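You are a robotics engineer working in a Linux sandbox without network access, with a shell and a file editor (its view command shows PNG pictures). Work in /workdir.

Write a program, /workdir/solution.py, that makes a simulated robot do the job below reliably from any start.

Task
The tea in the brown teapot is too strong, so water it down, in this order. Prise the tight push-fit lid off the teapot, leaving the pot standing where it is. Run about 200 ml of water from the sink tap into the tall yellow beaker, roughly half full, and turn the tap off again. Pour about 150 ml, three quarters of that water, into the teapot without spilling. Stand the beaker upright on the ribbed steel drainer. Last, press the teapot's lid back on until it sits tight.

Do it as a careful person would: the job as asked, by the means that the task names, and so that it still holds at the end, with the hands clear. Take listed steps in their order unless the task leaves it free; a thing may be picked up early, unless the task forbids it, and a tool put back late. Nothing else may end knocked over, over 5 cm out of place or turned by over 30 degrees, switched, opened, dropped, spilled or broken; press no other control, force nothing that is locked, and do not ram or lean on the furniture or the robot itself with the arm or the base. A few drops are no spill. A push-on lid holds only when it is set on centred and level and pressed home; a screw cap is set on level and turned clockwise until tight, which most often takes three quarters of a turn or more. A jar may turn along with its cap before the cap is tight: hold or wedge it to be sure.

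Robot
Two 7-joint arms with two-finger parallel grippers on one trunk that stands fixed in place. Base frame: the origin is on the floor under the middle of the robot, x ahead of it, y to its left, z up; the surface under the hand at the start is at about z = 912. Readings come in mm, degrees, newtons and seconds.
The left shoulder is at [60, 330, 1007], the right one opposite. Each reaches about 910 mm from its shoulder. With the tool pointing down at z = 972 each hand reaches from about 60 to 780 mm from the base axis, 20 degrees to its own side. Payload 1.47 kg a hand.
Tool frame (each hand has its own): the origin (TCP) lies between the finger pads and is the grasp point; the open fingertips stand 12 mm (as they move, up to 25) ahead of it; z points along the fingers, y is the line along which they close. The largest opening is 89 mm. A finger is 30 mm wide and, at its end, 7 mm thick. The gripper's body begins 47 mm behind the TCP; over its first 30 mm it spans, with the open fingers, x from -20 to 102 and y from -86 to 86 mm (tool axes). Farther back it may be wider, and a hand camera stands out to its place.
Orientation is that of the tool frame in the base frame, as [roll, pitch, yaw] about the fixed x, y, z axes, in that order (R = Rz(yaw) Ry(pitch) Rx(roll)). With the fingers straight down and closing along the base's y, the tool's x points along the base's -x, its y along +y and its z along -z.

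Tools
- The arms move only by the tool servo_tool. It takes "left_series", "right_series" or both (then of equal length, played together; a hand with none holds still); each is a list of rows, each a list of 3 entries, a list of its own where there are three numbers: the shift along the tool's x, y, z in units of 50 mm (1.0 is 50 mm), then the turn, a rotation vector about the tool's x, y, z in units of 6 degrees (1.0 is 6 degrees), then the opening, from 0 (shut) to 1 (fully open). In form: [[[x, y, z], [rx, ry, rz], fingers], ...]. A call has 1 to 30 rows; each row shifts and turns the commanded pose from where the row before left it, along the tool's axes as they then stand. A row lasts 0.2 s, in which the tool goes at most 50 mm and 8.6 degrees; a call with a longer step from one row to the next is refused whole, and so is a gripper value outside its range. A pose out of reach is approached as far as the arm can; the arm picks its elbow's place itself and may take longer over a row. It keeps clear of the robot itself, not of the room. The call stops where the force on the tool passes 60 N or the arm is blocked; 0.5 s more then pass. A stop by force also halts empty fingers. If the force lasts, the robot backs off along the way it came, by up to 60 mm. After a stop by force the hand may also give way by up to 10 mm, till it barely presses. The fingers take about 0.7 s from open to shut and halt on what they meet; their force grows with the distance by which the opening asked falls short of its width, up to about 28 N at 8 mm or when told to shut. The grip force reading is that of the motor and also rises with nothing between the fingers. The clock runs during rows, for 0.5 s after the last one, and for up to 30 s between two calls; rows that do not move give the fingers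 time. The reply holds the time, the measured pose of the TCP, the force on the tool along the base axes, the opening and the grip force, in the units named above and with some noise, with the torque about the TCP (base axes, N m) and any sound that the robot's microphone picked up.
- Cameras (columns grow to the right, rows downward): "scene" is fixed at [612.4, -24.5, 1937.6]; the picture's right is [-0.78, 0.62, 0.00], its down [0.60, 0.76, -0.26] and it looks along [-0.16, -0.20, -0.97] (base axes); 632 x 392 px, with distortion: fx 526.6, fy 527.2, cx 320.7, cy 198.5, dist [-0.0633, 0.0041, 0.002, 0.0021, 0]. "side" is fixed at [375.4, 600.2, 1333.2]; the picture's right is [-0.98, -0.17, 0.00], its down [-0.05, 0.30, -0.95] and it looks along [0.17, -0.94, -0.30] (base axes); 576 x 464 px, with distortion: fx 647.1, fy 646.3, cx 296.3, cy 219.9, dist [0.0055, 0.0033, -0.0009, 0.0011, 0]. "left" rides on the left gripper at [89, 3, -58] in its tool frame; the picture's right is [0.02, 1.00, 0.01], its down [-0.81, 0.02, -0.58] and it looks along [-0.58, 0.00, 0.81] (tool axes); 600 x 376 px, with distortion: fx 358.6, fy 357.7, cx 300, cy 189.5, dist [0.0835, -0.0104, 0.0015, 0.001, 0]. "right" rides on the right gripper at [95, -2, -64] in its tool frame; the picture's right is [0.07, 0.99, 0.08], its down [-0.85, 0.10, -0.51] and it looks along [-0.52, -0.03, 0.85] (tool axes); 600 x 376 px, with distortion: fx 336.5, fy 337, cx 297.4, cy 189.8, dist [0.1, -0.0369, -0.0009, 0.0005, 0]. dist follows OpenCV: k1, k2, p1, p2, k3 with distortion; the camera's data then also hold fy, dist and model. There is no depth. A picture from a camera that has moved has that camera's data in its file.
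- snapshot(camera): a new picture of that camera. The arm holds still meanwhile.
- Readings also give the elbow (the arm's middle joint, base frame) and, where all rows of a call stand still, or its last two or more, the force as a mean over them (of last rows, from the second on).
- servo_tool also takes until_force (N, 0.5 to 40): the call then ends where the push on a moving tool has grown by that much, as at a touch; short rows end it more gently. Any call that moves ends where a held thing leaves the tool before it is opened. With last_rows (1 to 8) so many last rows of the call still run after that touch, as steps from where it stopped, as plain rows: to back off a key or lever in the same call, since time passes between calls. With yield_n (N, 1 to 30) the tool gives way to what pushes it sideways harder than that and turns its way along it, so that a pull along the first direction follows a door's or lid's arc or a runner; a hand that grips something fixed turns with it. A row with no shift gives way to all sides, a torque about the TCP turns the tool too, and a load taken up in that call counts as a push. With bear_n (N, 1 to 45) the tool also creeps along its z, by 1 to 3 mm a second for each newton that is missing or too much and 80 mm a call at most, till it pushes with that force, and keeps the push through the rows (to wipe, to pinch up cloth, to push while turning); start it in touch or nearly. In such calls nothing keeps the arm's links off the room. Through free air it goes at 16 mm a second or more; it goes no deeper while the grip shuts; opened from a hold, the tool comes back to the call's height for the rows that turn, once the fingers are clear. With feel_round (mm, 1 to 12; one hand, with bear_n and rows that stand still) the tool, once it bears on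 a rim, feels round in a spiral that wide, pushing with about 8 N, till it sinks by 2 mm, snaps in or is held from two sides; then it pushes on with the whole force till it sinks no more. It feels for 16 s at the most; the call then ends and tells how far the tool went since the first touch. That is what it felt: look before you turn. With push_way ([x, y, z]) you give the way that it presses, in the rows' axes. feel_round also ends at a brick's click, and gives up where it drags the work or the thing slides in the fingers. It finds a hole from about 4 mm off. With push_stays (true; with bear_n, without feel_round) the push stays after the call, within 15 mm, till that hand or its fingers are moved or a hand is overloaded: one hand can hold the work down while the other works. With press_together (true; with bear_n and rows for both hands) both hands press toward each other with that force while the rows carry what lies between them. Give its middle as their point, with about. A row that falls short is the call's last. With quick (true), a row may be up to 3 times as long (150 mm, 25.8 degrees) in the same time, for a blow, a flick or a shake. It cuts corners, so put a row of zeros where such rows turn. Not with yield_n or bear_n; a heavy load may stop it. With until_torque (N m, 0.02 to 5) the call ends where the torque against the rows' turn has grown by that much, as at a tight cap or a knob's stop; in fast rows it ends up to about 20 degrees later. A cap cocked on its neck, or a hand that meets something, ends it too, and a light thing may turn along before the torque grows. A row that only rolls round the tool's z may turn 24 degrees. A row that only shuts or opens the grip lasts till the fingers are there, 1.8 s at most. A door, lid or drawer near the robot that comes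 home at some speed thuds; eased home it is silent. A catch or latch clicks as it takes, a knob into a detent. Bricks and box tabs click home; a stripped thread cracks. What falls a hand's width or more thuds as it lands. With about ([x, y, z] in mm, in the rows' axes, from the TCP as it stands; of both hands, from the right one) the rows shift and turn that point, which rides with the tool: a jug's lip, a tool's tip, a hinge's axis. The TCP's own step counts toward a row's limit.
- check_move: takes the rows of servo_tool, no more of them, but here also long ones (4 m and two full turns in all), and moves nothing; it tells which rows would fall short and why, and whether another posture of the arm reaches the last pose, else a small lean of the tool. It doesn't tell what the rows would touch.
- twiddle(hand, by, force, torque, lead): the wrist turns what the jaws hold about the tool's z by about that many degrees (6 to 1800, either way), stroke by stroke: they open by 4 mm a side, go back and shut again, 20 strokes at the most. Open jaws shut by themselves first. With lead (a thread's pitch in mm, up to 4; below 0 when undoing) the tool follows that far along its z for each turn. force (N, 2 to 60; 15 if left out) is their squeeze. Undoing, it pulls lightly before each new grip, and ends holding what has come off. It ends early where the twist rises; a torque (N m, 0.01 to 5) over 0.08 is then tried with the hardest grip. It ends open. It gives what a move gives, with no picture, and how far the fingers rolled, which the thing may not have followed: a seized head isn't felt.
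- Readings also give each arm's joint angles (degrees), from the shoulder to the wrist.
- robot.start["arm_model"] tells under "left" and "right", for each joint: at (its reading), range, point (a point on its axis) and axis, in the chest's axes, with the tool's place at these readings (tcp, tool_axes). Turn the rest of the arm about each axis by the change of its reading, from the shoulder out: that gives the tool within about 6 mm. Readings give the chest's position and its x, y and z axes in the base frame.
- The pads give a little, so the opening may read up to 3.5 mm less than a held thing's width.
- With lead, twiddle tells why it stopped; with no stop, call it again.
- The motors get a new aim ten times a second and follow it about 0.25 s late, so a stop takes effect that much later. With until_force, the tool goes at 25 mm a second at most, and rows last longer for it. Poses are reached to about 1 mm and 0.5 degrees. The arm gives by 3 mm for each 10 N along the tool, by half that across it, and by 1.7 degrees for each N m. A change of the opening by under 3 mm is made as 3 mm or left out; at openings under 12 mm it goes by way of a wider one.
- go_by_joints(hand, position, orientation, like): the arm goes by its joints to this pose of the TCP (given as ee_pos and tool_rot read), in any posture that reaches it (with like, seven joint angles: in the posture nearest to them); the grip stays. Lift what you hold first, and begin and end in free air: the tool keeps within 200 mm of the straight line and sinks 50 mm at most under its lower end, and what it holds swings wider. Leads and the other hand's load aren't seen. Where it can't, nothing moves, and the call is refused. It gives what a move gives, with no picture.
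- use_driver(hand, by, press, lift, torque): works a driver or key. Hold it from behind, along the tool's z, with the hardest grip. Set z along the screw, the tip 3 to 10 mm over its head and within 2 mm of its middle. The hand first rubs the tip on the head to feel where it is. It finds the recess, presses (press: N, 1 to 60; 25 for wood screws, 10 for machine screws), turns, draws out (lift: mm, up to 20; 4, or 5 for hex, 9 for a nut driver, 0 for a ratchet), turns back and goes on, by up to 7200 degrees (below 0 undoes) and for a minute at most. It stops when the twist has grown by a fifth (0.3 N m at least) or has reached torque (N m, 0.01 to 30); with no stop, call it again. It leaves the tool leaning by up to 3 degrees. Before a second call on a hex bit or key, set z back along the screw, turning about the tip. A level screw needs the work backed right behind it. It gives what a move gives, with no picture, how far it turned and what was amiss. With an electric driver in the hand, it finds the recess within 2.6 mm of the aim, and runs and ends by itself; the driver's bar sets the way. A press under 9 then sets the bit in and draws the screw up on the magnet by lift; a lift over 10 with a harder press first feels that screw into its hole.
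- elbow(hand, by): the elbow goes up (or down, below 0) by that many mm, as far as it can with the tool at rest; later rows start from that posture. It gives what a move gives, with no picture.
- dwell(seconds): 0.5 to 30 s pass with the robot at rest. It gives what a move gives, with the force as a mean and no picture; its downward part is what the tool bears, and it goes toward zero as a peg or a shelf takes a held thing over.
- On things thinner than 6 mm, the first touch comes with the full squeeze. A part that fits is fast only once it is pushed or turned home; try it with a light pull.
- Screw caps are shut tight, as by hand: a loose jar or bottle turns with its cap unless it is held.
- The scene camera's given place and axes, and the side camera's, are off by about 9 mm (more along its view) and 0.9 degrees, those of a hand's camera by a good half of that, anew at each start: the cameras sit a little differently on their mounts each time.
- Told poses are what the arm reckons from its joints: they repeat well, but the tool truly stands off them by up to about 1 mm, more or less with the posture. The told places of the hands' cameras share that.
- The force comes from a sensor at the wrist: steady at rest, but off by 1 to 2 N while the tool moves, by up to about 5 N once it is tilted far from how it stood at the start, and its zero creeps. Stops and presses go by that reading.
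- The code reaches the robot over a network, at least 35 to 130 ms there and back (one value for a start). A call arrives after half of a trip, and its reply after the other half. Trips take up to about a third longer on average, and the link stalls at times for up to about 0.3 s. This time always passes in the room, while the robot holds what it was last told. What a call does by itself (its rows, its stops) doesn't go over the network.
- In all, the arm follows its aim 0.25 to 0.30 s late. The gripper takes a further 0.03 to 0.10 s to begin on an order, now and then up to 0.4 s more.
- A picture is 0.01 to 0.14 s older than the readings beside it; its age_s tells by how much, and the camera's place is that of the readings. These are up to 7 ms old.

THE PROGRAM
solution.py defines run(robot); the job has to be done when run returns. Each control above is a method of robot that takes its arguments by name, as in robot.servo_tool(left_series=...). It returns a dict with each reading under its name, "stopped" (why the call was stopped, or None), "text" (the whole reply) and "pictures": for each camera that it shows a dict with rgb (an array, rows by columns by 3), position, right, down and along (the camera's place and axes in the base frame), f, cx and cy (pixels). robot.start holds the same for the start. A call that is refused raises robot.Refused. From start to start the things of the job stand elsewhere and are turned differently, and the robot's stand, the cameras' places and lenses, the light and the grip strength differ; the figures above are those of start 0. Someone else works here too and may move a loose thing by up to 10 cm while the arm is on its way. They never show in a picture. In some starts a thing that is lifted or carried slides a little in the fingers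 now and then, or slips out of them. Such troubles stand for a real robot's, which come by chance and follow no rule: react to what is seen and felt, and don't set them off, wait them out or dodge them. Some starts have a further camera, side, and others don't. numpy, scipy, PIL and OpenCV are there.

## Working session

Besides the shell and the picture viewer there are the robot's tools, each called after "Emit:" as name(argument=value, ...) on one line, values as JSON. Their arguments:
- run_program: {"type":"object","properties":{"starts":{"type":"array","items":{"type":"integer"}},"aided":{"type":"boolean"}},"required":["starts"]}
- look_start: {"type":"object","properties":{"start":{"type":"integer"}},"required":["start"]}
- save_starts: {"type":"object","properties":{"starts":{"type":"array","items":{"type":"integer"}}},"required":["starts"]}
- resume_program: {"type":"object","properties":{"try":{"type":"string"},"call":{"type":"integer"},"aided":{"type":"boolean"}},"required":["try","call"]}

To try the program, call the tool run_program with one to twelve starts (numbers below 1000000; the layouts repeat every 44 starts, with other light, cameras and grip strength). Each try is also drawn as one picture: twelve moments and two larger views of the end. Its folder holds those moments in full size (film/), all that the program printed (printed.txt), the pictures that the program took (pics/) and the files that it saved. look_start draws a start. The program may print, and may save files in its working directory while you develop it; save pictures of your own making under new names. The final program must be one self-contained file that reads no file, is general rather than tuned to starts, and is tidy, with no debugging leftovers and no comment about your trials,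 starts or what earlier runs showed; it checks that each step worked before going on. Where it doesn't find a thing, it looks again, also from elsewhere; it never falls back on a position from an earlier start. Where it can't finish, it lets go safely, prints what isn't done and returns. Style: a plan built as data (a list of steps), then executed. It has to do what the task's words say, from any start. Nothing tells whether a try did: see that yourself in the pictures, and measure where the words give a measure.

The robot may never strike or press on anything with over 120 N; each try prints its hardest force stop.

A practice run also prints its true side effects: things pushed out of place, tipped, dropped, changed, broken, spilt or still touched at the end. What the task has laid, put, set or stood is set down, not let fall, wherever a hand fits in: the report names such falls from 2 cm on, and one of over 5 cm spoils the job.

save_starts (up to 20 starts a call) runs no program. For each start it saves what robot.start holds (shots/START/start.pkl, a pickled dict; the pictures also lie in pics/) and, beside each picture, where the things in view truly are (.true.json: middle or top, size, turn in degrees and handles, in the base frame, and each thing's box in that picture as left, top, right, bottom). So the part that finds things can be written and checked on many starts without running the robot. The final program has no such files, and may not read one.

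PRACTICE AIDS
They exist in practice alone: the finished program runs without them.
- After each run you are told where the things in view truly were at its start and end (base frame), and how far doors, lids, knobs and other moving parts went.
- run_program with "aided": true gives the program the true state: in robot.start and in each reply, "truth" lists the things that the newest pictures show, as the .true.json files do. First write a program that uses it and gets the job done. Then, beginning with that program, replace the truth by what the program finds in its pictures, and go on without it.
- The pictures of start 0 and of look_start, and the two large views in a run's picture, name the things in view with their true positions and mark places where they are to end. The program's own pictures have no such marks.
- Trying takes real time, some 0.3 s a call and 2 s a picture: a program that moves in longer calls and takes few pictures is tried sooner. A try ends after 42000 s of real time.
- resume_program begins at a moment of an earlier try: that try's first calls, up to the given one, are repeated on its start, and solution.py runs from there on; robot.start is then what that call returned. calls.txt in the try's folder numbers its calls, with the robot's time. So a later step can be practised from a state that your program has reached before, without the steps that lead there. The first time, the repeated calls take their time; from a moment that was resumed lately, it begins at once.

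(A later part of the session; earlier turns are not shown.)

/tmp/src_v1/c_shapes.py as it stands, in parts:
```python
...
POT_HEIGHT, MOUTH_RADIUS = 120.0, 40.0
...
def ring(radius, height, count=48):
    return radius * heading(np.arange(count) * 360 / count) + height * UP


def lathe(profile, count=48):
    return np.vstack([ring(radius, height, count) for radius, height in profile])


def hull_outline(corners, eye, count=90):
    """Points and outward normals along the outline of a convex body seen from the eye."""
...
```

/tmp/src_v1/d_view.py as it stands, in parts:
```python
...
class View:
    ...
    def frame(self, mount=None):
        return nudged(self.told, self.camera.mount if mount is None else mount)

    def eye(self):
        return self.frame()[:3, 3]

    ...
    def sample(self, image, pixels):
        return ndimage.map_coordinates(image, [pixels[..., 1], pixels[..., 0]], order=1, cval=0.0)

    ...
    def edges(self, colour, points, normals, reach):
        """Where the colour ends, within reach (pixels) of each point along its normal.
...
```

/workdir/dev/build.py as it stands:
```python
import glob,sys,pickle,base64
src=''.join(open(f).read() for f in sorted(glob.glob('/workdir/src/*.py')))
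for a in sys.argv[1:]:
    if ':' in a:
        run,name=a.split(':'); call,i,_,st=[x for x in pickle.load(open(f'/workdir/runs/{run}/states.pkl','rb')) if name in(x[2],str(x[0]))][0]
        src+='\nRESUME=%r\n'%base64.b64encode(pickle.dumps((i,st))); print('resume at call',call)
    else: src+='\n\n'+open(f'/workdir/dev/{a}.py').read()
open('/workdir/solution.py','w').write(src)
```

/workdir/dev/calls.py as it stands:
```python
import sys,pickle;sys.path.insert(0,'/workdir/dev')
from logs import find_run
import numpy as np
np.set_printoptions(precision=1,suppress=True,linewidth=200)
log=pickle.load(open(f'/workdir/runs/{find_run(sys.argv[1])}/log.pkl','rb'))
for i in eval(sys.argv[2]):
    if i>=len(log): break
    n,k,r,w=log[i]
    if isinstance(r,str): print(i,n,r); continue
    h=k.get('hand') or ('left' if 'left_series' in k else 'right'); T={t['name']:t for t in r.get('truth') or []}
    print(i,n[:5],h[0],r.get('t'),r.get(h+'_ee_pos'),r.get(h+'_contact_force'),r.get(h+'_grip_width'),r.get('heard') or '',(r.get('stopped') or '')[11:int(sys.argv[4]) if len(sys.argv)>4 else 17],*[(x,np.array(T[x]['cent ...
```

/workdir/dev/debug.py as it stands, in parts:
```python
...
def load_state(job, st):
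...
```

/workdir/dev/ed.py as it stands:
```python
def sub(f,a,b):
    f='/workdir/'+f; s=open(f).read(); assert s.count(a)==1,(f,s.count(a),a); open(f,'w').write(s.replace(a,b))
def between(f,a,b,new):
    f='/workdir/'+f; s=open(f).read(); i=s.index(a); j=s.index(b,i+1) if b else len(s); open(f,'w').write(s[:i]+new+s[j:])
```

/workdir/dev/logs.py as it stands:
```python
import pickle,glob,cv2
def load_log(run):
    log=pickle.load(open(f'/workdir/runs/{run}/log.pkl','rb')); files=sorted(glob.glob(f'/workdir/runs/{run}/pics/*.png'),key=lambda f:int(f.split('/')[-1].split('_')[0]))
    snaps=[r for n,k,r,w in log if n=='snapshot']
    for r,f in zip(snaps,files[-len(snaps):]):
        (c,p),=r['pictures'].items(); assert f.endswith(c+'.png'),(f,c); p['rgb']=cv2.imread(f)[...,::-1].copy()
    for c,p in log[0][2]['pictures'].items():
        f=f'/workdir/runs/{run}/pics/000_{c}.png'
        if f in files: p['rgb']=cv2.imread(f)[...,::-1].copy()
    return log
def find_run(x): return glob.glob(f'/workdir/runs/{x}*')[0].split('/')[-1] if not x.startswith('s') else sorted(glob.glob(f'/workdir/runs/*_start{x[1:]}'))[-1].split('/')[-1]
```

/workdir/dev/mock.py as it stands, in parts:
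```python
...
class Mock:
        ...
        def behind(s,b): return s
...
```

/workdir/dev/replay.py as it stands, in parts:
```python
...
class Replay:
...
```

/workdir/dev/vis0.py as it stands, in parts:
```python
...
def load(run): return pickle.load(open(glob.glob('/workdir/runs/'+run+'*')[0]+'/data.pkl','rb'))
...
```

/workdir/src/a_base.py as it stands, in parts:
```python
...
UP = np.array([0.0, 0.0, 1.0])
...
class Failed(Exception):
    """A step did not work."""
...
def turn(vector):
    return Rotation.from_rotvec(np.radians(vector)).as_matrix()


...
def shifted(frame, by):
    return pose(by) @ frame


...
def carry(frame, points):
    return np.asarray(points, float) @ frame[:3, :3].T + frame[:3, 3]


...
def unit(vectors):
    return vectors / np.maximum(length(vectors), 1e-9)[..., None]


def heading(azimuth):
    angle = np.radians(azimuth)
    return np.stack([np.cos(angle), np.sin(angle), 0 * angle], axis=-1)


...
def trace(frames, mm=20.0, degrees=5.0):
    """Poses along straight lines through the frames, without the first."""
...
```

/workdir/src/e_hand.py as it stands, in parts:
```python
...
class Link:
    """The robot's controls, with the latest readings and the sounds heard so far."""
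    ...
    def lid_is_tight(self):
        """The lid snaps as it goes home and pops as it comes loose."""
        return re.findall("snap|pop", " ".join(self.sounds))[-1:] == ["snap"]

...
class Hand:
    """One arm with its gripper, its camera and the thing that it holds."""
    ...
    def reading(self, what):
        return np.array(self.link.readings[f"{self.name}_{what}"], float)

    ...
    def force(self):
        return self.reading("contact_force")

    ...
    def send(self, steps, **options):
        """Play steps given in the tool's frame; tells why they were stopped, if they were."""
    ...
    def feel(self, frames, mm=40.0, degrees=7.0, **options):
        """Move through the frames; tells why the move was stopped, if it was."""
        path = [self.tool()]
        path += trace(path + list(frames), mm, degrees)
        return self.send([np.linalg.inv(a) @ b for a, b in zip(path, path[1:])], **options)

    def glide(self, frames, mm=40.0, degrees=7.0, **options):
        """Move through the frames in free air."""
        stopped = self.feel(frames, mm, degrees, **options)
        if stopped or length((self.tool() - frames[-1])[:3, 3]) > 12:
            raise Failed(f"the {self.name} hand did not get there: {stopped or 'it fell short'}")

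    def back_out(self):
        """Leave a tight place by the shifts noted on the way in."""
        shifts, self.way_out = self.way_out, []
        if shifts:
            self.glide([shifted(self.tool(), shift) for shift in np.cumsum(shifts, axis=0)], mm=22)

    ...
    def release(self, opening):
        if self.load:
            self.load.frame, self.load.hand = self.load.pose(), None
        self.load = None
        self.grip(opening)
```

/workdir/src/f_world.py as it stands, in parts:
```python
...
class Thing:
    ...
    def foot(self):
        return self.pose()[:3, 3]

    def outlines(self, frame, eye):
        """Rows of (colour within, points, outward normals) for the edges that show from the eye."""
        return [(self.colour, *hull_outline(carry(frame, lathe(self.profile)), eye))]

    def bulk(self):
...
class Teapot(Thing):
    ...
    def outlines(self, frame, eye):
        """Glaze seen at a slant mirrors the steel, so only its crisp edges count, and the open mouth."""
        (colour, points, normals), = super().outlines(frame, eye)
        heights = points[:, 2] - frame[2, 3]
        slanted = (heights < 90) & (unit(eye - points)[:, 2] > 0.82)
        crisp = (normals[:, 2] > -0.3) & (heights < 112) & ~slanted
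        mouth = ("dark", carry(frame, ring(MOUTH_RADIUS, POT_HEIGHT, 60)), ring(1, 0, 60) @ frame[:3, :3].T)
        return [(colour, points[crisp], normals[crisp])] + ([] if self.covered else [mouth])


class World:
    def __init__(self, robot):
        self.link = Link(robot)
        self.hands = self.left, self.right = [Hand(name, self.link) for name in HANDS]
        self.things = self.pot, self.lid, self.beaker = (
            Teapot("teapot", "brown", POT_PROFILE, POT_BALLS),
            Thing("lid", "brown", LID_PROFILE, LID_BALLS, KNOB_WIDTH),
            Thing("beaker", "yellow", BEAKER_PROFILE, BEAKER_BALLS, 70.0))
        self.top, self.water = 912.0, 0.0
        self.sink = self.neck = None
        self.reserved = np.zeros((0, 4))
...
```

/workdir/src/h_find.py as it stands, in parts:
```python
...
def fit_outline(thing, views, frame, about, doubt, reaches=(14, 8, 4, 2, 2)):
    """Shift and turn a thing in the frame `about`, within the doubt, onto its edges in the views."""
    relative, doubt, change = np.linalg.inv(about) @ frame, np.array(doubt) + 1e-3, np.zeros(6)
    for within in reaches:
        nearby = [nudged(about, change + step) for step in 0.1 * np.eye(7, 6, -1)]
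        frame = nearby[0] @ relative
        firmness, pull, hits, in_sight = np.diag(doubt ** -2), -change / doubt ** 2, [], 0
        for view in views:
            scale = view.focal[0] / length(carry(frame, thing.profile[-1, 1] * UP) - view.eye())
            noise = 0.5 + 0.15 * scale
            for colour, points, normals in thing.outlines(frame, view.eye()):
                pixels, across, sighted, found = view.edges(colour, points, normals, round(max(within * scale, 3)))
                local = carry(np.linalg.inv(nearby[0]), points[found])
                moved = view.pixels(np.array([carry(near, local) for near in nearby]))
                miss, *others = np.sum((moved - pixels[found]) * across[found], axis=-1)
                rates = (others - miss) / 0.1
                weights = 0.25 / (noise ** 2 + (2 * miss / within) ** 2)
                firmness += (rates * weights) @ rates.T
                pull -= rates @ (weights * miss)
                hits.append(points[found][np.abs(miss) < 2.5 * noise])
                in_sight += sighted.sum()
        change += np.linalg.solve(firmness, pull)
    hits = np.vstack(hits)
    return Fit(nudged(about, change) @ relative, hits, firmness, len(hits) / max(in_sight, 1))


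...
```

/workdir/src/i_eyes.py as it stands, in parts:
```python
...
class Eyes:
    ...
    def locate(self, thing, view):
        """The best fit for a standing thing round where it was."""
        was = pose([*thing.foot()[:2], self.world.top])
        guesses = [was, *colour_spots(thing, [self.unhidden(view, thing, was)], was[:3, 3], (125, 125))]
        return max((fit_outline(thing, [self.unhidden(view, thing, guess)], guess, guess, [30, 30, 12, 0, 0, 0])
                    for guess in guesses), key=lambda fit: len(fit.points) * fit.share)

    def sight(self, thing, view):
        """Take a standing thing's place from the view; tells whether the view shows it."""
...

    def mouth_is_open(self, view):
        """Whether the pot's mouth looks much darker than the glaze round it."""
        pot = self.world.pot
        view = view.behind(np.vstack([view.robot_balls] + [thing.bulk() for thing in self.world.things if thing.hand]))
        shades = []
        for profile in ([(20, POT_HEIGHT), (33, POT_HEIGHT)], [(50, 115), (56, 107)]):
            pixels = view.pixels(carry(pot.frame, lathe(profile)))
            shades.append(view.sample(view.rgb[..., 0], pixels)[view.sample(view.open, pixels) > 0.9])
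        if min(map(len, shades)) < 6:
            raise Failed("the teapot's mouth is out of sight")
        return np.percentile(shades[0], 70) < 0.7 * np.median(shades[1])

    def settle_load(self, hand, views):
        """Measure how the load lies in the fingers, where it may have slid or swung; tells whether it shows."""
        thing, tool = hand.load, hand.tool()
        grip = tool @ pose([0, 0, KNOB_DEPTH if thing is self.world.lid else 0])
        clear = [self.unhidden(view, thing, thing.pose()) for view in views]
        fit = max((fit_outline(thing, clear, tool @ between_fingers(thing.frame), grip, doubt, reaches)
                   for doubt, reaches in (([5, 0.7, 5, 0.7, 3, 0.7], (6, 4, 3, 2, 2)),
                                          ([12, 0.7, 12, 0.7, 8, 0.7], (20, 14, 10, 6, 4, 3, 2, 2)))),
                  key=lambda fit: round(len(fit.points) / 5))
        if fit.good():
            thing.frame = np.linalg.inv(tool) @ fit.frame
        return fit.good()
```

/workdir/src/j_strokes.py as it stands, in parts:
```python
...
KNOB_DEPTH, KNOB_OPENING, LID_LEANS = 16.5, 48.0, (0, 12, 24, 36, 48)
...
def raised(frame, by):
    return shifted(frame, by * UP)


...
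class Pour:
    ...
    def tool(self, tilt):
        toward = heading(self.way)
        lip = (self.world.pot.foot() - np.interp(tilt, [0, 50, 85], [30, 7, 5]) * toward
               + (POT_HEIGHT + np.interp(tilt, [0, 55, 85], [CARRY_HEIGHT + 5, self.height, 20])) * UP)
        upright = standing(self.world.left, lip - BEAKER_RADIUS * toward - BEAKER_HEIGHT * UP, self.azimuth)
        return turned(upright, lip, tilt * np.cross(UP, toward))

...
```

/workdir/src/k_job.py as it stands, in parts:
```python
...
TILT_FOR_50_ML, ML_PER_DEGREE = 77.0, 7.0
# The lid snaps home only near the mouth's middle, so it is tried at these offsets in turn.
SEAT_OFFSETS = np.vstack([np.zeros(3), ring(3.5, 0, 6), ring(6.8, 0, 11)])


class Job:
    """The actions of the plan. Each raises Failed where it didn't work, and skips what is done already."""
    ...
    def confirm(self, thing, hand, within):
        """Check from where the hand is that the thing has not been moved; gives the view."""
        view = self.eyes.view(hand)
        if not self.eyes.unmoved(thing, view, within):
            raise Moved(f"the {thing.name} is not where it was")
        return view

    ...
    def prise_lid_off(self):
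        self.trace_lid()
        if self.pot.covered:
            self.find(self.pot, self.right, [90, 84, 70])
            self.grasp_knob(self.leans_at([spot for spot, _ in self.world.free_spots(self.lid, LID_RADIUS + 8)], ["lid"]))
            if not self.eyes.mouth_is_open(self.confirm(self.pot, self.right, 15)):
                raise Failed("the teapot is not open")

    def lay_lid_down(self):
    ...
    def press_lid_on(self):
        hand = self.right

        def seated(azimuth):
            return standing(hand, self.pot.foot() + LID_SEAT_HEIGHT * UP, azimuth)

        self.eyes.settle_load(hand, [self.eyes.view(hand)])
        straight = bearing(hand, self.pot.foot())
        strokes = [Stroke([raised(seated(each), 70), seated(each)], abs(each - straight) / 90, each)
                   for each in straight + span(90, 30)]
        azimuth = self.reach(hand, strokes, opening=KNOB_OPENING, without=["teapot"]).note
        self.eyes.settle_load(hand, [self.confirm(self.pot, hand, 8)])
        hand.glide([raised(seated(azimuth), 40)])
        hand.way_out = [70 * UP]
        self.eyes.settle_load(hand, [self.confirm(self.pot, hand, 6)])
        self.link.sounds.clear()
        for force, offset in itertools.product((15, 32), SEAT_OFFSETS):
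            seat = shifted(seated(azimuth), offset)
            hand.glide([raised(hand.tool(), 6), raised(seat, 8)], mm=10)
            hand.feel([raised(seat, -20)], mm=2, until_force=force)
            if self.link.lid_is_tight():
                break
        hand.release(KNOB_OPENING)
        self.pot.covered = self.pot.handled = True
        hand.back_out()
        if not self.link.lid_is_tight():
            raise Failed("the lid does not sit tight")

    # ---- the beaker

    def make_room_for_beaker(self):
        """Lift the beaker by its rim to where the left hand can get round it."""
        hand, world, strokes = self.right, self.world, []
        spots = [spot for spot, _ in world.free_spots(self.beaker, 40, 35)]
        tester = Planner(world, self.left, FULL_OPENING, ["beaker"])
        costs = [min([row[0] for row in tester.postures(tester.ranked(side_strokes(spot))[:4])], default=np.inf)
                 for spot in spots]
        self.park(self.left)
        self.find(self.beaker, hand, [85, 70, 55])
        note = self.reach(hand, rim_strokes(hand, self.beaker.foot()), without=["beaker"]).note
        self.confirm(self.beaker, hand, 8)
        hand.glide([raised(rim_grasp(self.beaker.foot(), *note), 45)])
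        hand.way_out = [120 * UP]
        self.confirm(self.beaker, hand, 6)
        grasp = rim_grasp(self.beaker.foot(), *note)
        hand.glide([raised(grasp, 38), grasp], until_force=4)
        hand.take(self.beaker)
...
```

```bash
cd /workdir && PYTHONPATH=dev python - <<'EOF'
from ed import *
sub('src/f_world.py','''        """Rows of (colour within, points, outward normals) for the edges that show from the eye."""
        return [(self.colour, *hull_outline(carry(frame, lathe(self.profile)), eye))]
''','''        """Rows of (colour within, points, outward normals, blur) for the edges that show from the eye."""
        return [(self.colour, *hull_outline(carry(frame, lathe(self.profile)), eye), 0.0)]
''')
between('src/f_world.py','        """Glaze seen at a slant','\n\nclass World','''        """Glaze seen at a slant mirrors the steel, which blurs its edges. The open mouth is crisp."""
        (colour, points, normals, _), = super().outlines(frame, eye)
        heights = points[:, 2] - frame[2, 3]
        slanted = (heights < 90) & (unit(eye - points)[:, 2] > 0.82)
        soft = slanted | (normals[:, 2] < -0.3) | (heights > 112)
        rows = [(colour, points[~soft], normals[~soft], 0.0), (colour, points[soft], normals[soft], 2.0)]
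        mouth = carry(frame, ring(MOUTH_RADIUS, POT_HEIGHT, 60)), ring(1, 0, 60) @ frame[:3, :3].T
        return rows if self.covered else [*rows, ("dark", *mouth, 0.0)]
''')
between('src/h_find.py','            noise = 0.5 + 0.15 * scale\n','                local = carry(np.linalg.inv(nearby[0])','''            for colour, points, normals, blur in thing.outlines(frame, view.eye()):
                noise, search = 0.5 + (0.15 + blur) * scale, round(max((within + blur) * scale, 3))
                pixels, across, sighted, found = view.edges(colour, points, normals, search)
''')
between('src/i_eyes.py','    def mouth_is_open','    def settle_load','''    def mouth_is_open(self, view):
        """Whether the pot's mouth looks much darker than the glaze round it."""
        view, shades = view.behind(view.robot_balls), []
        for profile in ([(20, POT_HEIGHT), (33, POT_HEIGHT)], [(50, 115), (56, 107)]):
            pixels = view.pixels(carry(self.world.pot.frame, lathe(profile)))
            shades.append(view.sample(view.rgb[..., 0], pixels)[view.sample(view.open, pixels) > 0.9])
        if min(map(len, shades)) < 6:
            raise Failed("the teapot's mouth is out of sight")
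        return np.percentile(shades[0], 70) < 0.7 * np.median(shades[1])

''')
sub('src/k_job.py','''            if not self.eyes.mouth_is_open(self.confirm(self.pot, self.right, 15)):
                raise Failed("the teapot is not open")
''','''            self.confirm(self.pot, self.right, 15)
''')
EOF
cat > dev/t_sight.py <<'EOF'
# re-run the sightings of a recorded try with the present code
import sys; sys.path.insert(0,'/workdir/dev')
from replay import *
import re as _re
for r in sys.argv[1:]:
    rp=Replay(r); job=Job(rp); sts=pickle.load(open(f'/workdir/runs/{find_run(r)}/states.pkl','rb'))
    for line in open(f'/workdir/runs/{find_run(r)}/trace.txt'):
        m=_re.match(r'  .sight (\d+) teapot (\w+) (\w+)',line)
        if not m or int(m[1])<14: continue
        i=int(m[1]); st=[s for s in sts if s[0]<i][-1]
        if st[2] not in('prise_lid_off',) or i>36: continue
        for t in job.world.things: t.hand=None
        job.left.load=job.right.load=None
        load_state(job,st[3]); job.link.readings.update(rp.old[i][2]); rep=rp.old[i][2]
        h=job.left if m[2]=='left' else job.right
        v=job.eyes.view(h,rep['pictures'][h.name]); fit=job.eyes.locate(job.pot,v); ok=job.eyes.sight(job.pot,v)
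        t={t['name']:t for t in rep['truth']}['teapot']; foot=np.array(t['centre'])+2.3*heading(t['yaw'])-61*UP
        print(r,i,m[3],ok,len(fit.points),round(fit.share,2),fit.frame[:3,3]-foot,job.pot.foot()-foot)
EOF
python dev/t_sight.py s1 s3 s5 s17 s36 s39
```

```text
s1 15 True True 77 0.86 [ 1.1 -0.  12.7] [ 1.8 -1.1  5.8]
s1 19 True True 55 0.85 [6.4 2.2 9.5] [ 4.  -0.8  4.4]
s1 21 True True 47 0.75 [ 7.8  2.  12.1] [ 4.  -1.6  4.7]
s1 26 True True 47 0.72 [ 6.4  1.9 10.6] [ 3.6 -1.   4.7]
s3 16 True True 80 0.89 [ 2.9  1.6 12.1] [2.7 0.6 2.1]
s3 19 True True 61 0.92 [ 8.1  2.8 10.7] [ 2.9 -0.1  2.2]
s3 21 False True 57 0.89 [ 7.8  3.  10.8] [ 2.6 -0.   2.2]
s3 25 True True 82 0.91 [3.1 0.9 4.6] [2.9 0.7 1.7]
s3 28 True True 61 0.92 [4.8 0.4 3.4] [2.9 0.5 1.5]
s3 30 False True 51 0.82 [4.2 1.  5.1] [2.9 0.6 1.7]
s3 34 True True 81 0.9 [3.1 0.6 3. ] [3.  0.6 1.4]
s5 15 True True 79 0.88 [ 0.6  3.5 17.5] [2.  1.4 4.9]
s5 18 True True 55 0.85 [ 8.6  5.7 14.1] [4.9 0.2 2.1]
s5 20 True True 52 0.8 [ 9.   6.  15.4] [4.  0.  2.9]
s5 25 True True 50 0.77 [ 8.6  5.7 13.8] [4.8 0.1 2.2]
s17 16 True True 71 0.79 [0.8 2.3 1.5] [0.6 1.6 1.9]
s17 19 True True 48 0.68 [-0.4  2.  -1.6] [0.6 0.5 2.2]
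s17 21 False True 38 0.6 [0.6 2.2 2.4] [0.7 0.4 2.1]
s17 25 True True 80 0.89 [ 0.8  2.2 -3.1] [0.8 1.6 1.6]
s17 28 True True 47 0.68 [-0.5  1.7 -1.3] [0.4 1.7 1.6]
s17 30 True True 33 0.54 [0.6 1.5 2.1] [0.7 1.5 1.6]
s17 35 True True 40 0.45 [-4.4  0.2  4.4] [-4.8  0.2  1.6]
s36 16 True True 80 0.89 [ 1.  -1.1 -3.3] [ 1.3 -1.2 -0.3]
s36 19 True True 53 0.88 [-1.3 -2.5 -3.2] [ 1.2 -1.7  0.3]
s36 21 False True 43 0.9 [-1.2 -1.8 -4.4] [ 1.3 -1.5 -0.1]
s36 25 True True 75 0.83 [ 1.4 -1.8 -0.8] [ 1.3 -1.5 -0.4]
s36 28 False True 45 0.92 [ 0.6 -2.4 -1.9] [ 1.2 -1.3 -0.3]
s36 31 True True 77 0.86 [ 1.3 -1.7 -0.5] [ 1.3 -1.5 -0.4]
s36 34 True True 43 0.9 [-0.1 -2.4 -2.3] [ 1.2 -1.5 -0. ]
s36 36 False True 41 0.85 [ 0.8 -1.9 -1.9] [ 1.2 -1.5 -0.4]
s39 16 True True 78 0.87 [-0.1  0.7  0.8] [ 0.1 -0.3  1.6]
s39 19 False True 58 0.84 [1.6 1.9 2.9] [1.  0.2 0.8]
s39 22 True True 80 0.89 [-0.2 -0.4  2.2] [ 0.  -0.4  1.6]
s39 25 False True 52 0.8 [ 1.   0.7 -1.3] [ 0.3 -0.1  0.8]
s39 28 True True 79 0.88 [0.3 0.3 1.6] [ 0.1 -0.2  1.5]
s39 31 False True 54 0.83 [2.5 0.2 0.1] [ 0.4 -0.5  0.3]
s39 34 True True 79 0.88 [0.1 0.1 1.8] [ 0.1 -0.2  1.5]
```

```bash
cd /workdir && sed -n '/== 137/,$p' runs/023_start17/trace.txt | cut -c1-170; python dev/calls.py s17 "range(140,161)" "teapot,teapot lid"; sed -n '/== 132/,$p' runs/023_start5/trace.txt | cut -c1-170; python dev/calls.py s5 "range(136,142)" "teapot,teapot lid";  python dev/calls.py s1 "range(134,140)" "teapot,teapot lid"
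```

```text
== 137 press_lid_on 234.1 water 55
  .load 138 lid 1 True [-11.8  -2.1  41.1] 167.7 lean 0.8 (array([-0.2,  1.5,  0.6]), 0)
  .reach 139 right [11.]
  .sight 140 teapot right True [ 674.1 -213.2  902.6] stand 2 (array([-0.5,  2.5,  1.6]), 0)
  .load 140 lid 1 False [-11.8  -2.1  41.1] 167.7 lean 0.4 (array([-1.3,  1.4,  0.3]), 1)
  .sight 142 teapot right True [ 674.1 -213.3  902.7] stand 2 (array([-0.4,  2.5,  1.7]), 0)
  .load 142 lid 1 False [-11.8  -2.1  41.1] 167.7 lean 0.5 (array([-1.1,  1.8,  1.1]), 1)
  # 144 ['press_lid_on'] servo_tool right stopped in row 13 (right hand): force  None [-0.2, -0.3, -0.2]
  # 146 ['press_lid_on'] servo_tool right stopped in row 14 (right hand): force  None [-0.2, -0.1, 0.4]
  # 148 ['press_lid_on'] servo_tool right stopped in row 14 (right hand): force  None [-0.2, -0.5, 0.5]
  # 150 ['press_lid_on'] servo_tool right stopped in row 15 (right hand): force  None [0.1, -0.1, 0.8]
  # 152 ['press_lid_on'] servo_tool right stopped in row 14 (right hand): force  None [-0.4, -0.1, 0.9]
  # 154 ['press_lid_on'] servo_tool right stopped in row 14 (right hand): force  None [-0.6, -0.4, 0.5]
  # 156 ['press_lid_on'] servo_tool right stopped in row 14 (right hand): force  None [0.3, -0.1, 1.2]
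  # 158 ['press_lid_on'] servo_tool right stopped in row 14 (right hand): force  snap [-0.4, -0.4, 0.9]
== 160 clear_hands 278.5 water 55
Done.
140 snaps r None None None None   ('teapot', [674, -218, 962], 0) ('teapot lid', [676, -214, 1108], 1)
141 servo r 237.3 [676.8, -214.3, 1105.8] [-0.3, -0.4, -0.1] 24.8   ('teapot', [674, -218, 962], 0) ('teapot lid', [675, -215, 1080], 1)
142 snaps r None None None None   ('teapot', [674, -218, 962], 0) ('teapot lid', [675, -215, 1079], 1)
143 servo r 239.2 [677.3, -214.5, 1071.4] [-0.1, 0.0, 0.1] 24.8   ('teapot', [674, -218, 962], 0) ('teapot lid', [675, -215, 1046], 1)
144 servo r 242.5 [677.7, -214.4, 1062.1] [-0.2, -0.3, -0.2] 24.8  row 13 ('teapot', [675, -217, 962], 0) ('teapot lid', [676, -215, 1037], 0)
145 servo r 243.6 [680.5, -214.7, 1072.2] [-0.1, 0.2, -0.9] 24.8   ('teapot', [675, -218, 962], 0) ('teapot lid', [678, -215, 1047], 1)
146 servo r 247.1 [681.1, -214.2, 1061.2] [-0.2, -0.1, 0.4] 24.8  row 14 ('teapot', [675, -217, 962], 0) ('teapot lid', [679, -215, 1036], 0)
147 servo r 248.2 [678.7, -210.7, 1071.5] [0.2, 0.1, -0.3] 24.8   ('teapot', [675, -217, 962], 0) ('teapot lid', [676, -211, 1046], 1)
148 servo r 251.8 [679.2, -211.2, 1061.1] [-0.2, -0.5, 0.5] 24.8  row 14 ('teapot', [676, -217, 962], 0) ('teapot lid', [677, -212, 1036], 0)
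149 servo r 252.9 [675.0, -211.2, 1072.5] [0.0, -0.2, -0.3] 24.8   ('teapot', [676, -217, 962], 0) ('teapot lid', [672, -212, 1047], 1)
150 servo r 256.6 [675.7, -211.5, 1060.8] [0.1, -0.1, 0.8] 24.8  row 15 ('teapot', [676, -217, 962], 0) ('teapot lid', [674, -212, 1036], 0)
151 servo r 257.7 [672.6, -214.0, 1071.9] [0.1, -0.1, -0.4] 24.8   ('teapot', [676, -217, 962], 0) ('teapot lid', [670, -215, 1047], 1)
152 servo r 261.2 [674.0, -213.9, 1061.2] [-0.4, -0.1, 0.9] 24.8  row 14 ('teapot', [677, -217, 962], 0) ('teapot lid', [672, -215, 1036], 0)
153 servo r 262.4 [675.0, -217.4, 1071.5] [-0.1, 0.1, -0.5] 24.8   ('teapot', [677, -217, 962], 0) ('teapot lid', [673, -218, 1046], 1)
154 servo r 265.9 [676.0, -217.5, 1061.1] [-0.6, -0.4, 0.5] 24.8  row 14 ('teapot', [677, -217, 962], 0) ('teapot lid', [674, -218, 1036], 0)
155 servo r 267.0 [678.0, -217.6, 1072.1] [-0.2, 0.3, -0.3] 24.8   ('teapot', [677, -217, 962], 0) ('teapot lid', [676, -218, 1047], 0)
156 servo r 270.7 [679.9, -217.2, 1060.8] [0.3, -0.1, 1.2] 24.8  row 14 ('teapot', [679, -216, 962], 0) ('teapot lid', [678, -218, 1036], 0)
157 servo r 271.9 [683.2, -214.4, 1071.6] [-0.2, 0.0, -0.3] 24.8   ('teapot', [679, -216, 962], 0) ('teapot lid', [680, -215, 1047], 1)
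158 servo r 275.3 [684.0, -214.2, 1061.9] [-0.4, -0.4, 0.9] 24.8 snap row 14 ('teapot', [681, -217, 962], 0) ('teapot lid', [682, -215, 1037], 0)
159 servo r 277.0 [684.1, -214.2, 1061.9] [-0.1, -0.3, 0.2] 47.5   ('teapot', [681, -217, 962], 0) ('teapot lid', [682, -215, 1037], 0)
160 servo r 278.5 [684.5, -214.8, 1131.8] [0.4, -0.4, 0.1] 47.5   ('teapot', [681, -217, 962], 0) ('teapot lid', [682, -215, 1037], 0)
== 132 press_lid_on 226.5 water 50
  .load 133 lid 1 True [-11.2   1.3  40.2] 167.0 lean 0.8 (array([ 0.7, -1.6,  1.4]), 0)
  .reach 134 right [28.]
  .sight 135 teapot right True [552.9 -64.1 908.5] stand 2 (array([-0.2, -0.4,  1.5]), 0)
  .load 135 lid 1 True [-13.7   1.2  41.2] 167.1 lean 0.0 (array([-0.6, -1.5,  0.4]), 1)
  .sight 137 teapot right True [553.  -64.1 908.7] stand 2 (array([-0.1, -0.4,  1.7]), 0)
  .load 137 lid 1 False [-13.7   1.2  41.2] 167.1 lean 0.0 (array([-1. , -1.3, -0.3]), 1)
  # 139 ['press_lid_on'] servo_tool right stopped in row 13 (right hand): force  snap [-2.5, -2.0, 2.5]
== 141 clear_hands 238.1 water 50
Done.
136 servo r 229.8 [556.3, -61.7, 1110.0] [-0.2, -0.4, -0.5] 25.2   ('teapot', [553, -66, 968], 0) ('teapot lid', [554, -63, 1084], 1)
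137 snaps r None None None None   ('teapot', [553, -66, 968], 0) ('teapot lid', [554, -63, 1084], 1)
138 servo r 231.5 [556.5, -61.5, 1079.6] [-0.1, -0.7, -0.2] 25.2   ('teapot', [553, -66, 968], 0) ('teapot lid', [554, -63, 1053], 1)
139 servo r 234.7 [555.6, -61.8, 1068.6] [-2.5, -2.0, 2.5] 25.2 snap row 13 ('teapot', [553, -66, 968], 0) ('teapot lid', [553, -63, 1042], 0)
140 servo r 236.7 [555.5, -61.8, 1068.7] [0.0, -0.4, 0.3] 47.7   ('teapot', [553, -66, 968], 0) ('teapot lid', [553, -64, 1043], 0)
141 servo r 238.1 [556.7, -61.3, 1136.9] [-0.4, -0.4, 0.3] 47.7   ('teapot', [553, -66, 968], 0) ('teapot lid', [553, -64, 1043], 0)
134 servo r 216.9 [627.4, -187.0, 1107.6] [-0.9, -0.3, -1.1] 24.4   ('teapot', [617, -188, 964], 0) ('teapot lid', [621, -188, 1080], 3)
135 snaps r None None None None   ('teapot', [617, -188, 964], 0) ('teapot lid', [621, -188, 1080], 3)
136 servo r 218.7 [628.1, -186.1, 1076.1] [-0.4, -0.6, -1.2] 24.4   ('teapot', [617, -188, 964], 0) ('teapot lid', [621, -187, 1048], 3)
137 servo r 221.7 [628.1, -186.5, 1067.0] [-0.3, -0.3, 0.4] 24.4 snap row 12 ('teapot', [619, -187, 964], 0) ('teapot lid', [622, -187, 1039], 1)
138 servo r 223.3 [628.2, -186.3, 1067.0] [-0.2, -0.3, 0.5] 48.5   ('teapot', [619, -187, 964], 0) ('teapot lid', [621, -187, 1039], 0)
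139 servo r 224.7 [626.9, -185.8, 1136.4] [-0.4, -0.3, -0.4] 48.5   ('teapot', [619, -187, 964], 0) ('teapot lid', [621, -187, 1039], 0)
```

```bash
cd /workdir && cat dev/x3.py | head -30; head -3 runs/023_start17/calls.txt; sed -n '141,145p' runs/023_start17/calls.txt | cut -c1-200
cat > dev/x4.py <<'EOF'
def run(robot):
    np.set_printoptions(precision=1, suppress=True, linewidth=200)
    link=Link(robot); h=Hand('right',link); h.asked=0.0
    def show(tag):
        r=link.readings; T={t['name']:t for t in r['truth']}
        print(tag,r['t'],h.tool()[:3,3],h.force(),h.reading('ft_torque')*1000,link.sounds,T['teapot']['centre'],T['teapot lid']['centre'],T['teapot lid'].get('tilt'),(r.get('stopped') or '')[:300]); link.sounds.clear()
    top=h.tool(); h.glide([shifted(top,[3.5,2.5,-34])]); show('above')
    h.feel([raised(h.tool(),-20)],mm=2,until_force=3); show('touch')
    way=(h.tool()[:3,:3].T@-UP).tolist()
    h.send([np.eye(4)]*5,bear_n=24,push_way=way,feel_round=8); show('feel'); print(link.readings['text'][:900])
    h.glide([shifted(top,[0,0,-34])]) if 0 else None
EOF
python dev/build.py x4
```

```text
def press_lid_on(self):
    hand = self.right
    self.eyes.settle_load(hand, [self.eyes.view(hand)])
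    def seated(azimuth): return standing(hand, self.pot.foot() + LID_SEAT_HEIGHT * UP, azimuth)
    azimuths = bearing(hand, self.pot.foot()) + span(90, 30)
    azimuth = self.reach(hand, [Stroke([raised(seated(each), 70), seated(each)], abs(each - azimuths.mean()) / 90, each) for each in azimuths], opening=KNOB_OPENING, without=["teapot"]).note
    def tell(w):
        h=self.link.readings.get('heard'); hand.picture(); l,p=REC.truth['teapot lid'],REC.truth['teapot']
        print(w,h,hand.tool()[:3,3]-seated(azimuth)[:3,3],hand.force(),hand.reading('ft_torque')*100,np.array(l['centre'])-(np.array(p['centre'])+2.3*heading(p['yaw'])),l.get('tilt'),p['centre'])
    self.confirm(self.pot, hand, 8)
    for off,tilt in (((0,0),0),((0,2.5),0),((0,4),0),((0,6),0),((-4,0),0),((0,9),0),((0,0),5),((0,0),-8)):
        S=turned(shifted(seated(azimuth),[*off,0]),self.pot.foot()+120*UP,[0,tilt,0])
        hand.glide([raised(S, 12)], mm=10)
        hand.feel([raised(S, 6), raised(S, -10)], mm=1.5, until_force=14); tell((off,tilt))
        hand.feel([raised(hand.tool(),12)],mm=3)
    self.eyes.settle_load(hand, [self.eyes.view(hand)])
    S=shifted(seated(azimuth),[0,6,0]); hand.glide([raised(S, 12),raised(S, 4)], mm=10)
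    hand.send([np.eye(4)]*3,bear_n=14,feel_round=7); print(self.link.readings['text'][:400]); tell('round')
    raise Failed('x')
PLAN[12]=replace(PLAN[12],action=press_lid_on)
1 5.2 s servo_tool
2 5.4 s snapshot
3 10.5 s servo_tool
141 237.3 s servo_tool
142 237.4 s snapshot
143 239.2 s servo_tool
144 242.5 s servo_tool
145 243.6 s servo_tool
```

Emit:
resume_program(try="023_start17", call=142, aided=true)

```text
start 17: the program ran to its end; ended at 247 s after 3 calls; force stops 0; side effects: teapot/cap is still touched; picture: runs/024_start17/film.png
truly, at the start (base frame, mm): teapot middle [675.0, -220.0, 962.0], turned 75.0 degrees; yellow beaker middle [468.0, -91.0, 963.0], turned -41.0 degrees; sink drainer top [606.0, -279.0, 901.0], turned -96.0 degrees; sink tap spout middle [788.0, -51.0, 1154.0], turned to -52.0 degrees (shut 0.0, open 60.0); teapot lid middle [675.0, -218.0, 1037.0], turned 75.0 degrees; washing up liquid bottle cap middle [864.0, 116.0, 1144.0], turned -55.0 degrees
truly, at the end (base frame, mm): teapot middle [677.0, -219.0, 962.0], turned 75.0 degrees; yellow beaker middle [476.0, -121.0, 963.0], turned -29.0 degrees; sink drainer top [606.0, -279.0, 901.0], turned -96.0 degrees; teapot lid middle [679.0, -216.0, 1036.0], turned 75.0 degrees; sink tap lever middle [821.0, -173.0, 975.0], turned to -0.0 degrees (shut 0.0, open 40.0); sink tap spout middle [788.0, -51.0, 1154.0], turned to -52.0 degrees (shut 0.0, open 60.0); dinner plate middle [591.0, -469.0, 1042.0], turned -96.0 degrees; scouring pad box middle [854.0, -412.0, 970.0], turned -91.0 degrees; honey jar middle [968.0, -226.0, 1061.0], turned -74.0 degrees; honey jar lid middle [968.0, -226.0, 1104.0], turned -74.0 degrees; dinner plate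 middle [587.0, -509.0, 1032.0], turned -96.0 degrees; steel side plate middle [583.0, -548.0, 1021.0], turned -96.0 degrees; narrow serving board middle [857.0, -529.0, 1043.0], turned -96.0 degrees; orange hand soap bottle middle [1007.0, -55.0, 1079.0], turned -117.0 degrees; orange hand soap bottle cap middle [1007.0, -55.0, 1138.0], turned -117.0 degrees; washing up liquid bottle middle [864.0, 116.0, 1027.0], turned -55.0 degrees
truly, parts that move: sink tap spout turns from 0 (shut) to 60 (open) degrees: -52 at the start, -52 to -52 on the way, -52 at the end; sink tap lever turns from 0 (shut) to 40 (open) degrees: 0 at the start, 0 to 5.5 on the way, -0 at the end
above 239.2 [ 680.7 -212.2 1071.8] [ 0.1  0.  -0.4] [10.  0.  0.] [] [674.0, -218.0, 962.0] [679.0, -213.0, 1046.0] 1 
touch 241.4 [ 681.  -212.  1061.5] [-0.2 -0.1 -0.1] [ 10. -30.   0.] [] [674.0, -218.0, 962.0] [679.0, -213.0, 1036.0] 0 stopped in row 8 (right hand): the force on the tool changed by as much as was asked; the commanded pose now lies on the row's line, as far along as the tool got
feel 247.0 [ 680.9 -215.5 1060.9] [-0.9 -0.3  0.8] [ 0. 10. 10.] ['snap'] [677.0, -219.0, 962.0] [679.0, -216.0, 1036.0] 0 stopped in row 5 (right hand): it sank and bears again, or is held from two sides; the commanded pose is now the measured one
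t: 247.0
left_ee_pos: [380.8, 339.0, 1301.7]
left_tool_rot: [179.8, -20.3, -9.9]
left_contact_force: [-0.4, -0.4, 0.9]
left_mean force: [-0.49, -0.43, 0.76]
left_ft_torque: [0.06, -0.01, 0.01]
left_grip_width: 88.8
left_grasp_force: 0.1
left_joint angles: [-34.8, -32.6, 13.5, 93.7, 18.3, 100.0, -26.1]
left_elbow: [-26.9, 254.2, 1280.9]
right_ee_pos: [680.9, -215.5, 1060.9]
right_tool_rot: [179.5, -13.4, 10.7]
right_contact_force: [-0.9, -0.3, 0.8]
right_mean force: [-0.5, -0.12, 8.33]
right_ft_torque: [0.0, 0.01, 0.01]
right_grip_width: 24.8
right_grasp_force: 25.8
right_joint angles: [0.8, 20.4, 12.6, 79.6, -5.7, 67.1, 3.1]
right_elbow: [210.1, -315.9, 1264.1]
right joints allow a turn about the tool's z of: [180.0, -190.0]
the right tool went since the first touch: [-0.3, -3.5, -0.3]
chest position: [-0.0, -0.0, 1006.9]
chest axes: [[1.0, 0.0, 0.0], [0.0, 1.0, 0.0], [0.0, 0.0, 1.0]]
he
```

```bash
cd /workdir && cat > dev/x4.py <<'EOF'
def run(robot):
    np.set_printoptions(precision=1, suppress=True, linewidth=200)
    link=Link(robot); h=Hand('right',link); h.asked=0.0
    def T(): return {t['name']:np.array(t['centre']) for t in link.readings['truth'] if 'teapot' in t['name']}
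    def show(tag):
        r=link.readings; t=T()
        print(tag,r['t'],h.tool()[:3,3]-t['teapot lid'],r.get('right_mean force'),link.sounds,t['teapot'],t['teapot lid']-t['teapot']-[0.5,2,75],(r.get('stopped') or '')[29:110],re.findall('first touch: (.*)',r['text'])); link.sounds.clear()
    top=h.tool(); h.glide([shifted(top,[0,0,-34])])
    for off,n in (((0,0),12),((-5,0),24),((0,7),24),((5,-5),24),((0,0),40)):
        t=T(); h.glide([shifted(h.tool(),t['teapot']+[0.5,2,75]+[*off,9]-t['teapot lid'])])
        h.feel([raised(h.tool(),-20)],mm=2,until_force=3); show(f'touch {off} {n}')
        way=(h.tool()[:3,:3].T@-UP).tolist()
        h.send([np.eye(4)]*5,bear_n=n,push_way=way,feel_round=9); show('   feel')
        h.feel([raised(h.tool(),12)],mm=1.5); show('   up')
EOF
python dev/build.py x4
```

```text
(no output)
```

Emit:
resume_program(try="023_start17", call=142, aided=true)

```text
start 17: the program ran to its end; ended at 316 s after 21 calls; force stops 0; side effects: teapot/cap is still touched; picture: runs/025_start17/film.png
truly, at the start (base frame, mm): teapot middle [675.0, -220.0, 962.0], turned 75.0 degrees; yellow beaker middle [468.0, -91.0, 963.0], turned -41.0 degrees; sink drainer top [606.0, -279.0, 901.0], turned -96.0 degrees; sink tap spout middle [788.0, -51.0, 1154.0], turned to -52.0 degrees (shut 0.0, open 60.0); teapot lid middle [675.0, -218.0, 1037.0], turned 75.0 degrees; washing up liquid bottle cap middle [864.0, 116.0, 1144.0], turned -55.0 degrees
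truly, at the end (base frame, mm): teapot middle [702.0, -208.0, 962.0], turned 75.0 degrees; yellow beaker middle [476.0, -121.0, 963.0], turned -29.0 degrees; sink drainer top [606.0, -279.0, 901.0], turned -96.0 degrees; teapot lid middle [703.0, -206.0, 1049.0], turned 74.0 degrees; sink tap lever middle [821.0, -173.0, 975.0], turned to -0.0 degrees (shut 0.0, open 40.0); sink tap spout middle [788.0, -51.0, 1154.0], turned to -52.0 degrees (shut 0.0, open 60.0); honey jar middle [968.0, -226.0, 1061.0], turned -74.0 degrees; honey jar lid middle [968.0, -226.0, 1104.0], turned -74.0 degrees; scouring pad box middle [854.0, -412.0, 970.0], turned -91.0 degrees; dinner plate middle [591.0, -469.0, 1042.0], turned -96.0 degrees; dinner plate middle [587.0, -509.0, 1032.0], turned -96.0 degrees; orange hand soap bottle middle [1007.0, -55.0, 1079.0], turned -117.0 degrees; orange hand soap bottle cap middle [1007.0, -55.0, 1138.0], turned -117.0 degrees; narrow serving board middle [857.0, -529.0, 1043.0], turned -96.0 degrees; washing up liquid bottle middle [864.0, 116.0, 1027.0], turned -55.0 degrees; washing up liquid bottle cap middle [864.0, 116.0, 1144.0], turned -55.0 degrees
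truly, parts that move: sink tap spout turns from 0 (shut) to 60 (open) degrees: -52 at the start, -52 to -52 on the way, -52 at the end; sink tap lever turns from 0 (shut) to 40 (open) degrees: -0 at the start, -0 to -0 on the way, -0 at the end
touch (0, 0) 12 242.1 [ 2.   0.9 25.9] None [] [ 674. -219.  962.] [0.5 0.  1. ] : the force on the tool changed by as much as was asked; the commanded pose now l []
   feel 244.3 [ 2.6  1.  25.5] [-0.67, -0.45, 6.45] ['snap'] [ 675. -219.  962.] [-0.5  0.   0. ] : it sank and bears again, or is held from two sides; the commanded pose is now t ['[0.3, 0.1, -0.8]']
   up 247.4 [ 2.7  0.8 25.5] [-0.67, -0.45, 6.45] ['pop'] [ 675. -219.  962.] [-0.5  0.  11. ]  []
touch (-5, 0) 24 250.6 [ 1.6  0.7 25.5] [-0.67, -0.45, 6.45] [] [ 675. -219.  962.] [-4.5  0.  -1. ] : the force on the tool changed by as much as was asked; the commanded pose now l []
   feel 267.9 [ 1.5  0.1 24.7] [-0.24, -0.01, 7.59] [] [ 688. -214.  962.] [-11.5  -6.   -1. ]  ['[5.6, -1.5, -0.7]']
   up 270.1 [ 2.3  0.4 24.9] [-0.24, -0.01, 7.59] [] [ 688. -214.  962.] [-12.5  -8.    5. ]  []
touch (0, 7) 24 273.4 [ 1.9  1.  24.9] [-0.24, -0.01, 7.59] [] [ 688. -214.  962.] [ 0.5  7.  -1. ] : the force on the tool changed by as much as was asked; the commanded pose now l []
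   feel 282.0 [ 2.1  1.  24.9] [-0.29, -0.09, 8.36] ['snap'] [ 691. -213.  962.] [-0.5  2.  -1. ] : it sank and bears again, or is held from two sides; the commanded pose is now t ['[2.0, -4.0, 0.2]']
   up 284.3 [ 1.5  0.8 25.2] [-0.29, -0.09, 8.36] ['pop'] [ 691. -212.  962.] [ 0.5  1.  11. ]  []
touch (5, -5) 24 287.5 [ 1.6  0.2 24.9] [-0.29, -0.09, 8.36] [] [ 691. -212.  962.] [ 4.5 -5.  -1. ] : the force on the tool changed by as much as was asked; the commanded pose now l []
   feel 304.8 [ 1.9  0.1 24.5] [-0.03, 0.02, 7.56] [] [ 703. -208.  962.] [ -8.5 -15.   -1. ]  ['[-0.9, -6.4, 0.0]']
   up 307.1 [ 1.7  0.4 25.5] [-0.03, 0.02, 7.56] [] [ 702. -208.  962.] [ -8.5 -15.    3. ]  []
touch (0, 0) 40 310.2 [ 1.6  0.9 25.1] [-0.03, 0.02, 7.56] [] [ 701. -208.  962.] [0.5 0.  1. ] : the force on the tool changed by as much as was asked; the commanded pose now l []
   feel 313.3 [ 1.8 -0.2 24.9] [-0.9, -0.09, 10.98] ['snap'] [ 702. -208.  962.] [0.5 1.  0. ] : it sank and bears again, or is held from two sides; the commanded pose is now t ['[0.8, 0.1, -0.9]']
   up 315.6 [ 1.7  0.8 24.6] [-0.9, -0.09, 10.98] ['pop'] [ 702. -208.  962.] [ 0.5  0.  12. ]  []
```

```bash
cd /workdir && PYTHONPATH=dev python - <<'EOF'
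from ed import *
sub('src/k_job.py','''# The lid snaps home only near the mouth's middle, so it is tried at these offsets in turn.
SEAT_OFFSETS = np.vstack([np.zeros(3), ring(3.5, 0, 6), ring(6.8, 0, 11)])
''','''# Where the lid is tried round the place at which the pot's mouth was seen.
SEAT_OFFSETS = np.vstack([np.zeros(3), ring(3.5, 0, 6), ring(6.8, 0, 11)])
''')
between('src/k_job.py','        self.link.sounds.clear()\n','    # ---- the beaker','''        self.link.sounds.clear()
        seat = seated(azimuth)
        if not self.press_home(seat, (14, 22)) and not self.press_home(self.feel_for_seat(seat), (14, 28, 44)):
            raise Failed("the lid does not sit tight")
        hand.release(KNOB_OPENING)
        self.pot.covered = self.pot.handled = True
        hand.back_out()
        if not self.link.lid_is_tight():
            raise Failed("the lid came loose again")

    def touch_pot(self, seat):
        """Rest the lid lightly on the pot; gives the tool's height there."""
        hand = self.right
        hand.glide([raised(hand.tool(), 6), raised(seat, 8)], mm=10)
        hand.feel([raised(seat, -20)], mm=2, until_force=3)
        return hand.tool()[2, 3]

    def press_home(self, seat, forces):
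        self.touch_pot(seat)
        for force in forces:
            self.right.send([np.eye(4)] * 8, bear_n=force, push_way=(-seat[2, :3]).tolist())
            if self.link.lid_is_tight():
                return True
        return False

    def feel_for_seat(self, seat):
        """Where the lid is centred, its tight fit holds it a little higher than it lies elsewhere."""
        heights = np.array([self.touch_pot(shifted(seat, offset)) for offset in SEAT_OFFSETS])
        return shifted(seat, SEAT_OFFSETS[heights >= (np.median(heights) + heights.max()) / 2].mean(axis=0))

''')
EOF
cat > dev/x4.py <<'EOF'
_ph=Job.press_home; _tp=Job.touch_pot
def show(self,tag):
    r=self.link.readings; h=self.right; t={t['name']:np.array(t['centre']) for t in r['truth'] if 'teapot' in t['name']}
    print(tag,r['t'],h.tool()[:3,3],h.tool()[:3,3]-t['teapot lid'],h.force(),r.get('right_mean force'),t['teapot'],t['teapot lid']-t['teapot']-[0.5,2,75])
def ph(self,seat,forces):
    if len(forces)==2: seat[:2,3]+=[-4,3]
    r=_ph(self,seat,forces); show(self,f'press {r}'); return r
def tp(self,seat):
    r=_tp(self,seat); show(self,'touch'); return r
Job.press_home,Job.touch_pot=ph,tp
EOF
python dev/build.py debug x4 023_start17:press_lid_on
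```

```text
resume at call 137
```

Emit:
resume_program(try="023_start17", call=137, aided=true)

```text
start 17: the program ran to its end; ended at 708 s after 304 calls; force stops 0; side effects: none; picture: runs/026_start17/film.png
truly, at the start (base frame, mm): teapot middle [675.0, -220.0, 962.0], turned 75.0 degrees; yellow beaker middle [468.0, -91.0, 963.0], turned -41.0 degrees; sink drainer top [606.0, -279.0, 901.0], turned -96.0 degrees; sink tap spout middle [788.0, -51.0, 1154.0], turned to -52.0 degrees (shut 0.0, open 60.0); teapot lid middle [675.0, -218.0, 1037.0], turned 75.0 degrees; washing up liquid bottle cap middle [864.0, 116.0, 1144.0], turned -55.0 degrees
truly, at the end (base frame, mm): teapot middle [676.0, -209.0, 962.0], turned 74.0 degrees; yellow beaker middle [476.0, -121.0, 963.0], turned -29.0 degrees; sink drainer top [606.0, -279.0, 901.0], turned -96.0 degrees; dinner plate middle [591.0, -469.0, 1042.0], turned -96.0 degrees; dinner plate middle [587.0, -509.0, 1032.0], turned -96.0 degrees; steel side plate middle [583.0, -548.0, 1021.0], turned -96.0 degrees; dinner plate middle [578.0, -594.0, 1041.0], turned -96.0 degrees; teapot lid middle [677.0, -207.0, 1037.0], turned 74.0 degrees
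truly, parts that move: sink tap spout turns from 0 (shut) to 60 (open) degrees: -52 at the start, -52 to -52 on the way, -52 at the end; sink tap lever turns from 0 (shut) to 40 (open) degrees: 0 at the start, 0 to 5.5 on the way, -0 at the end
```

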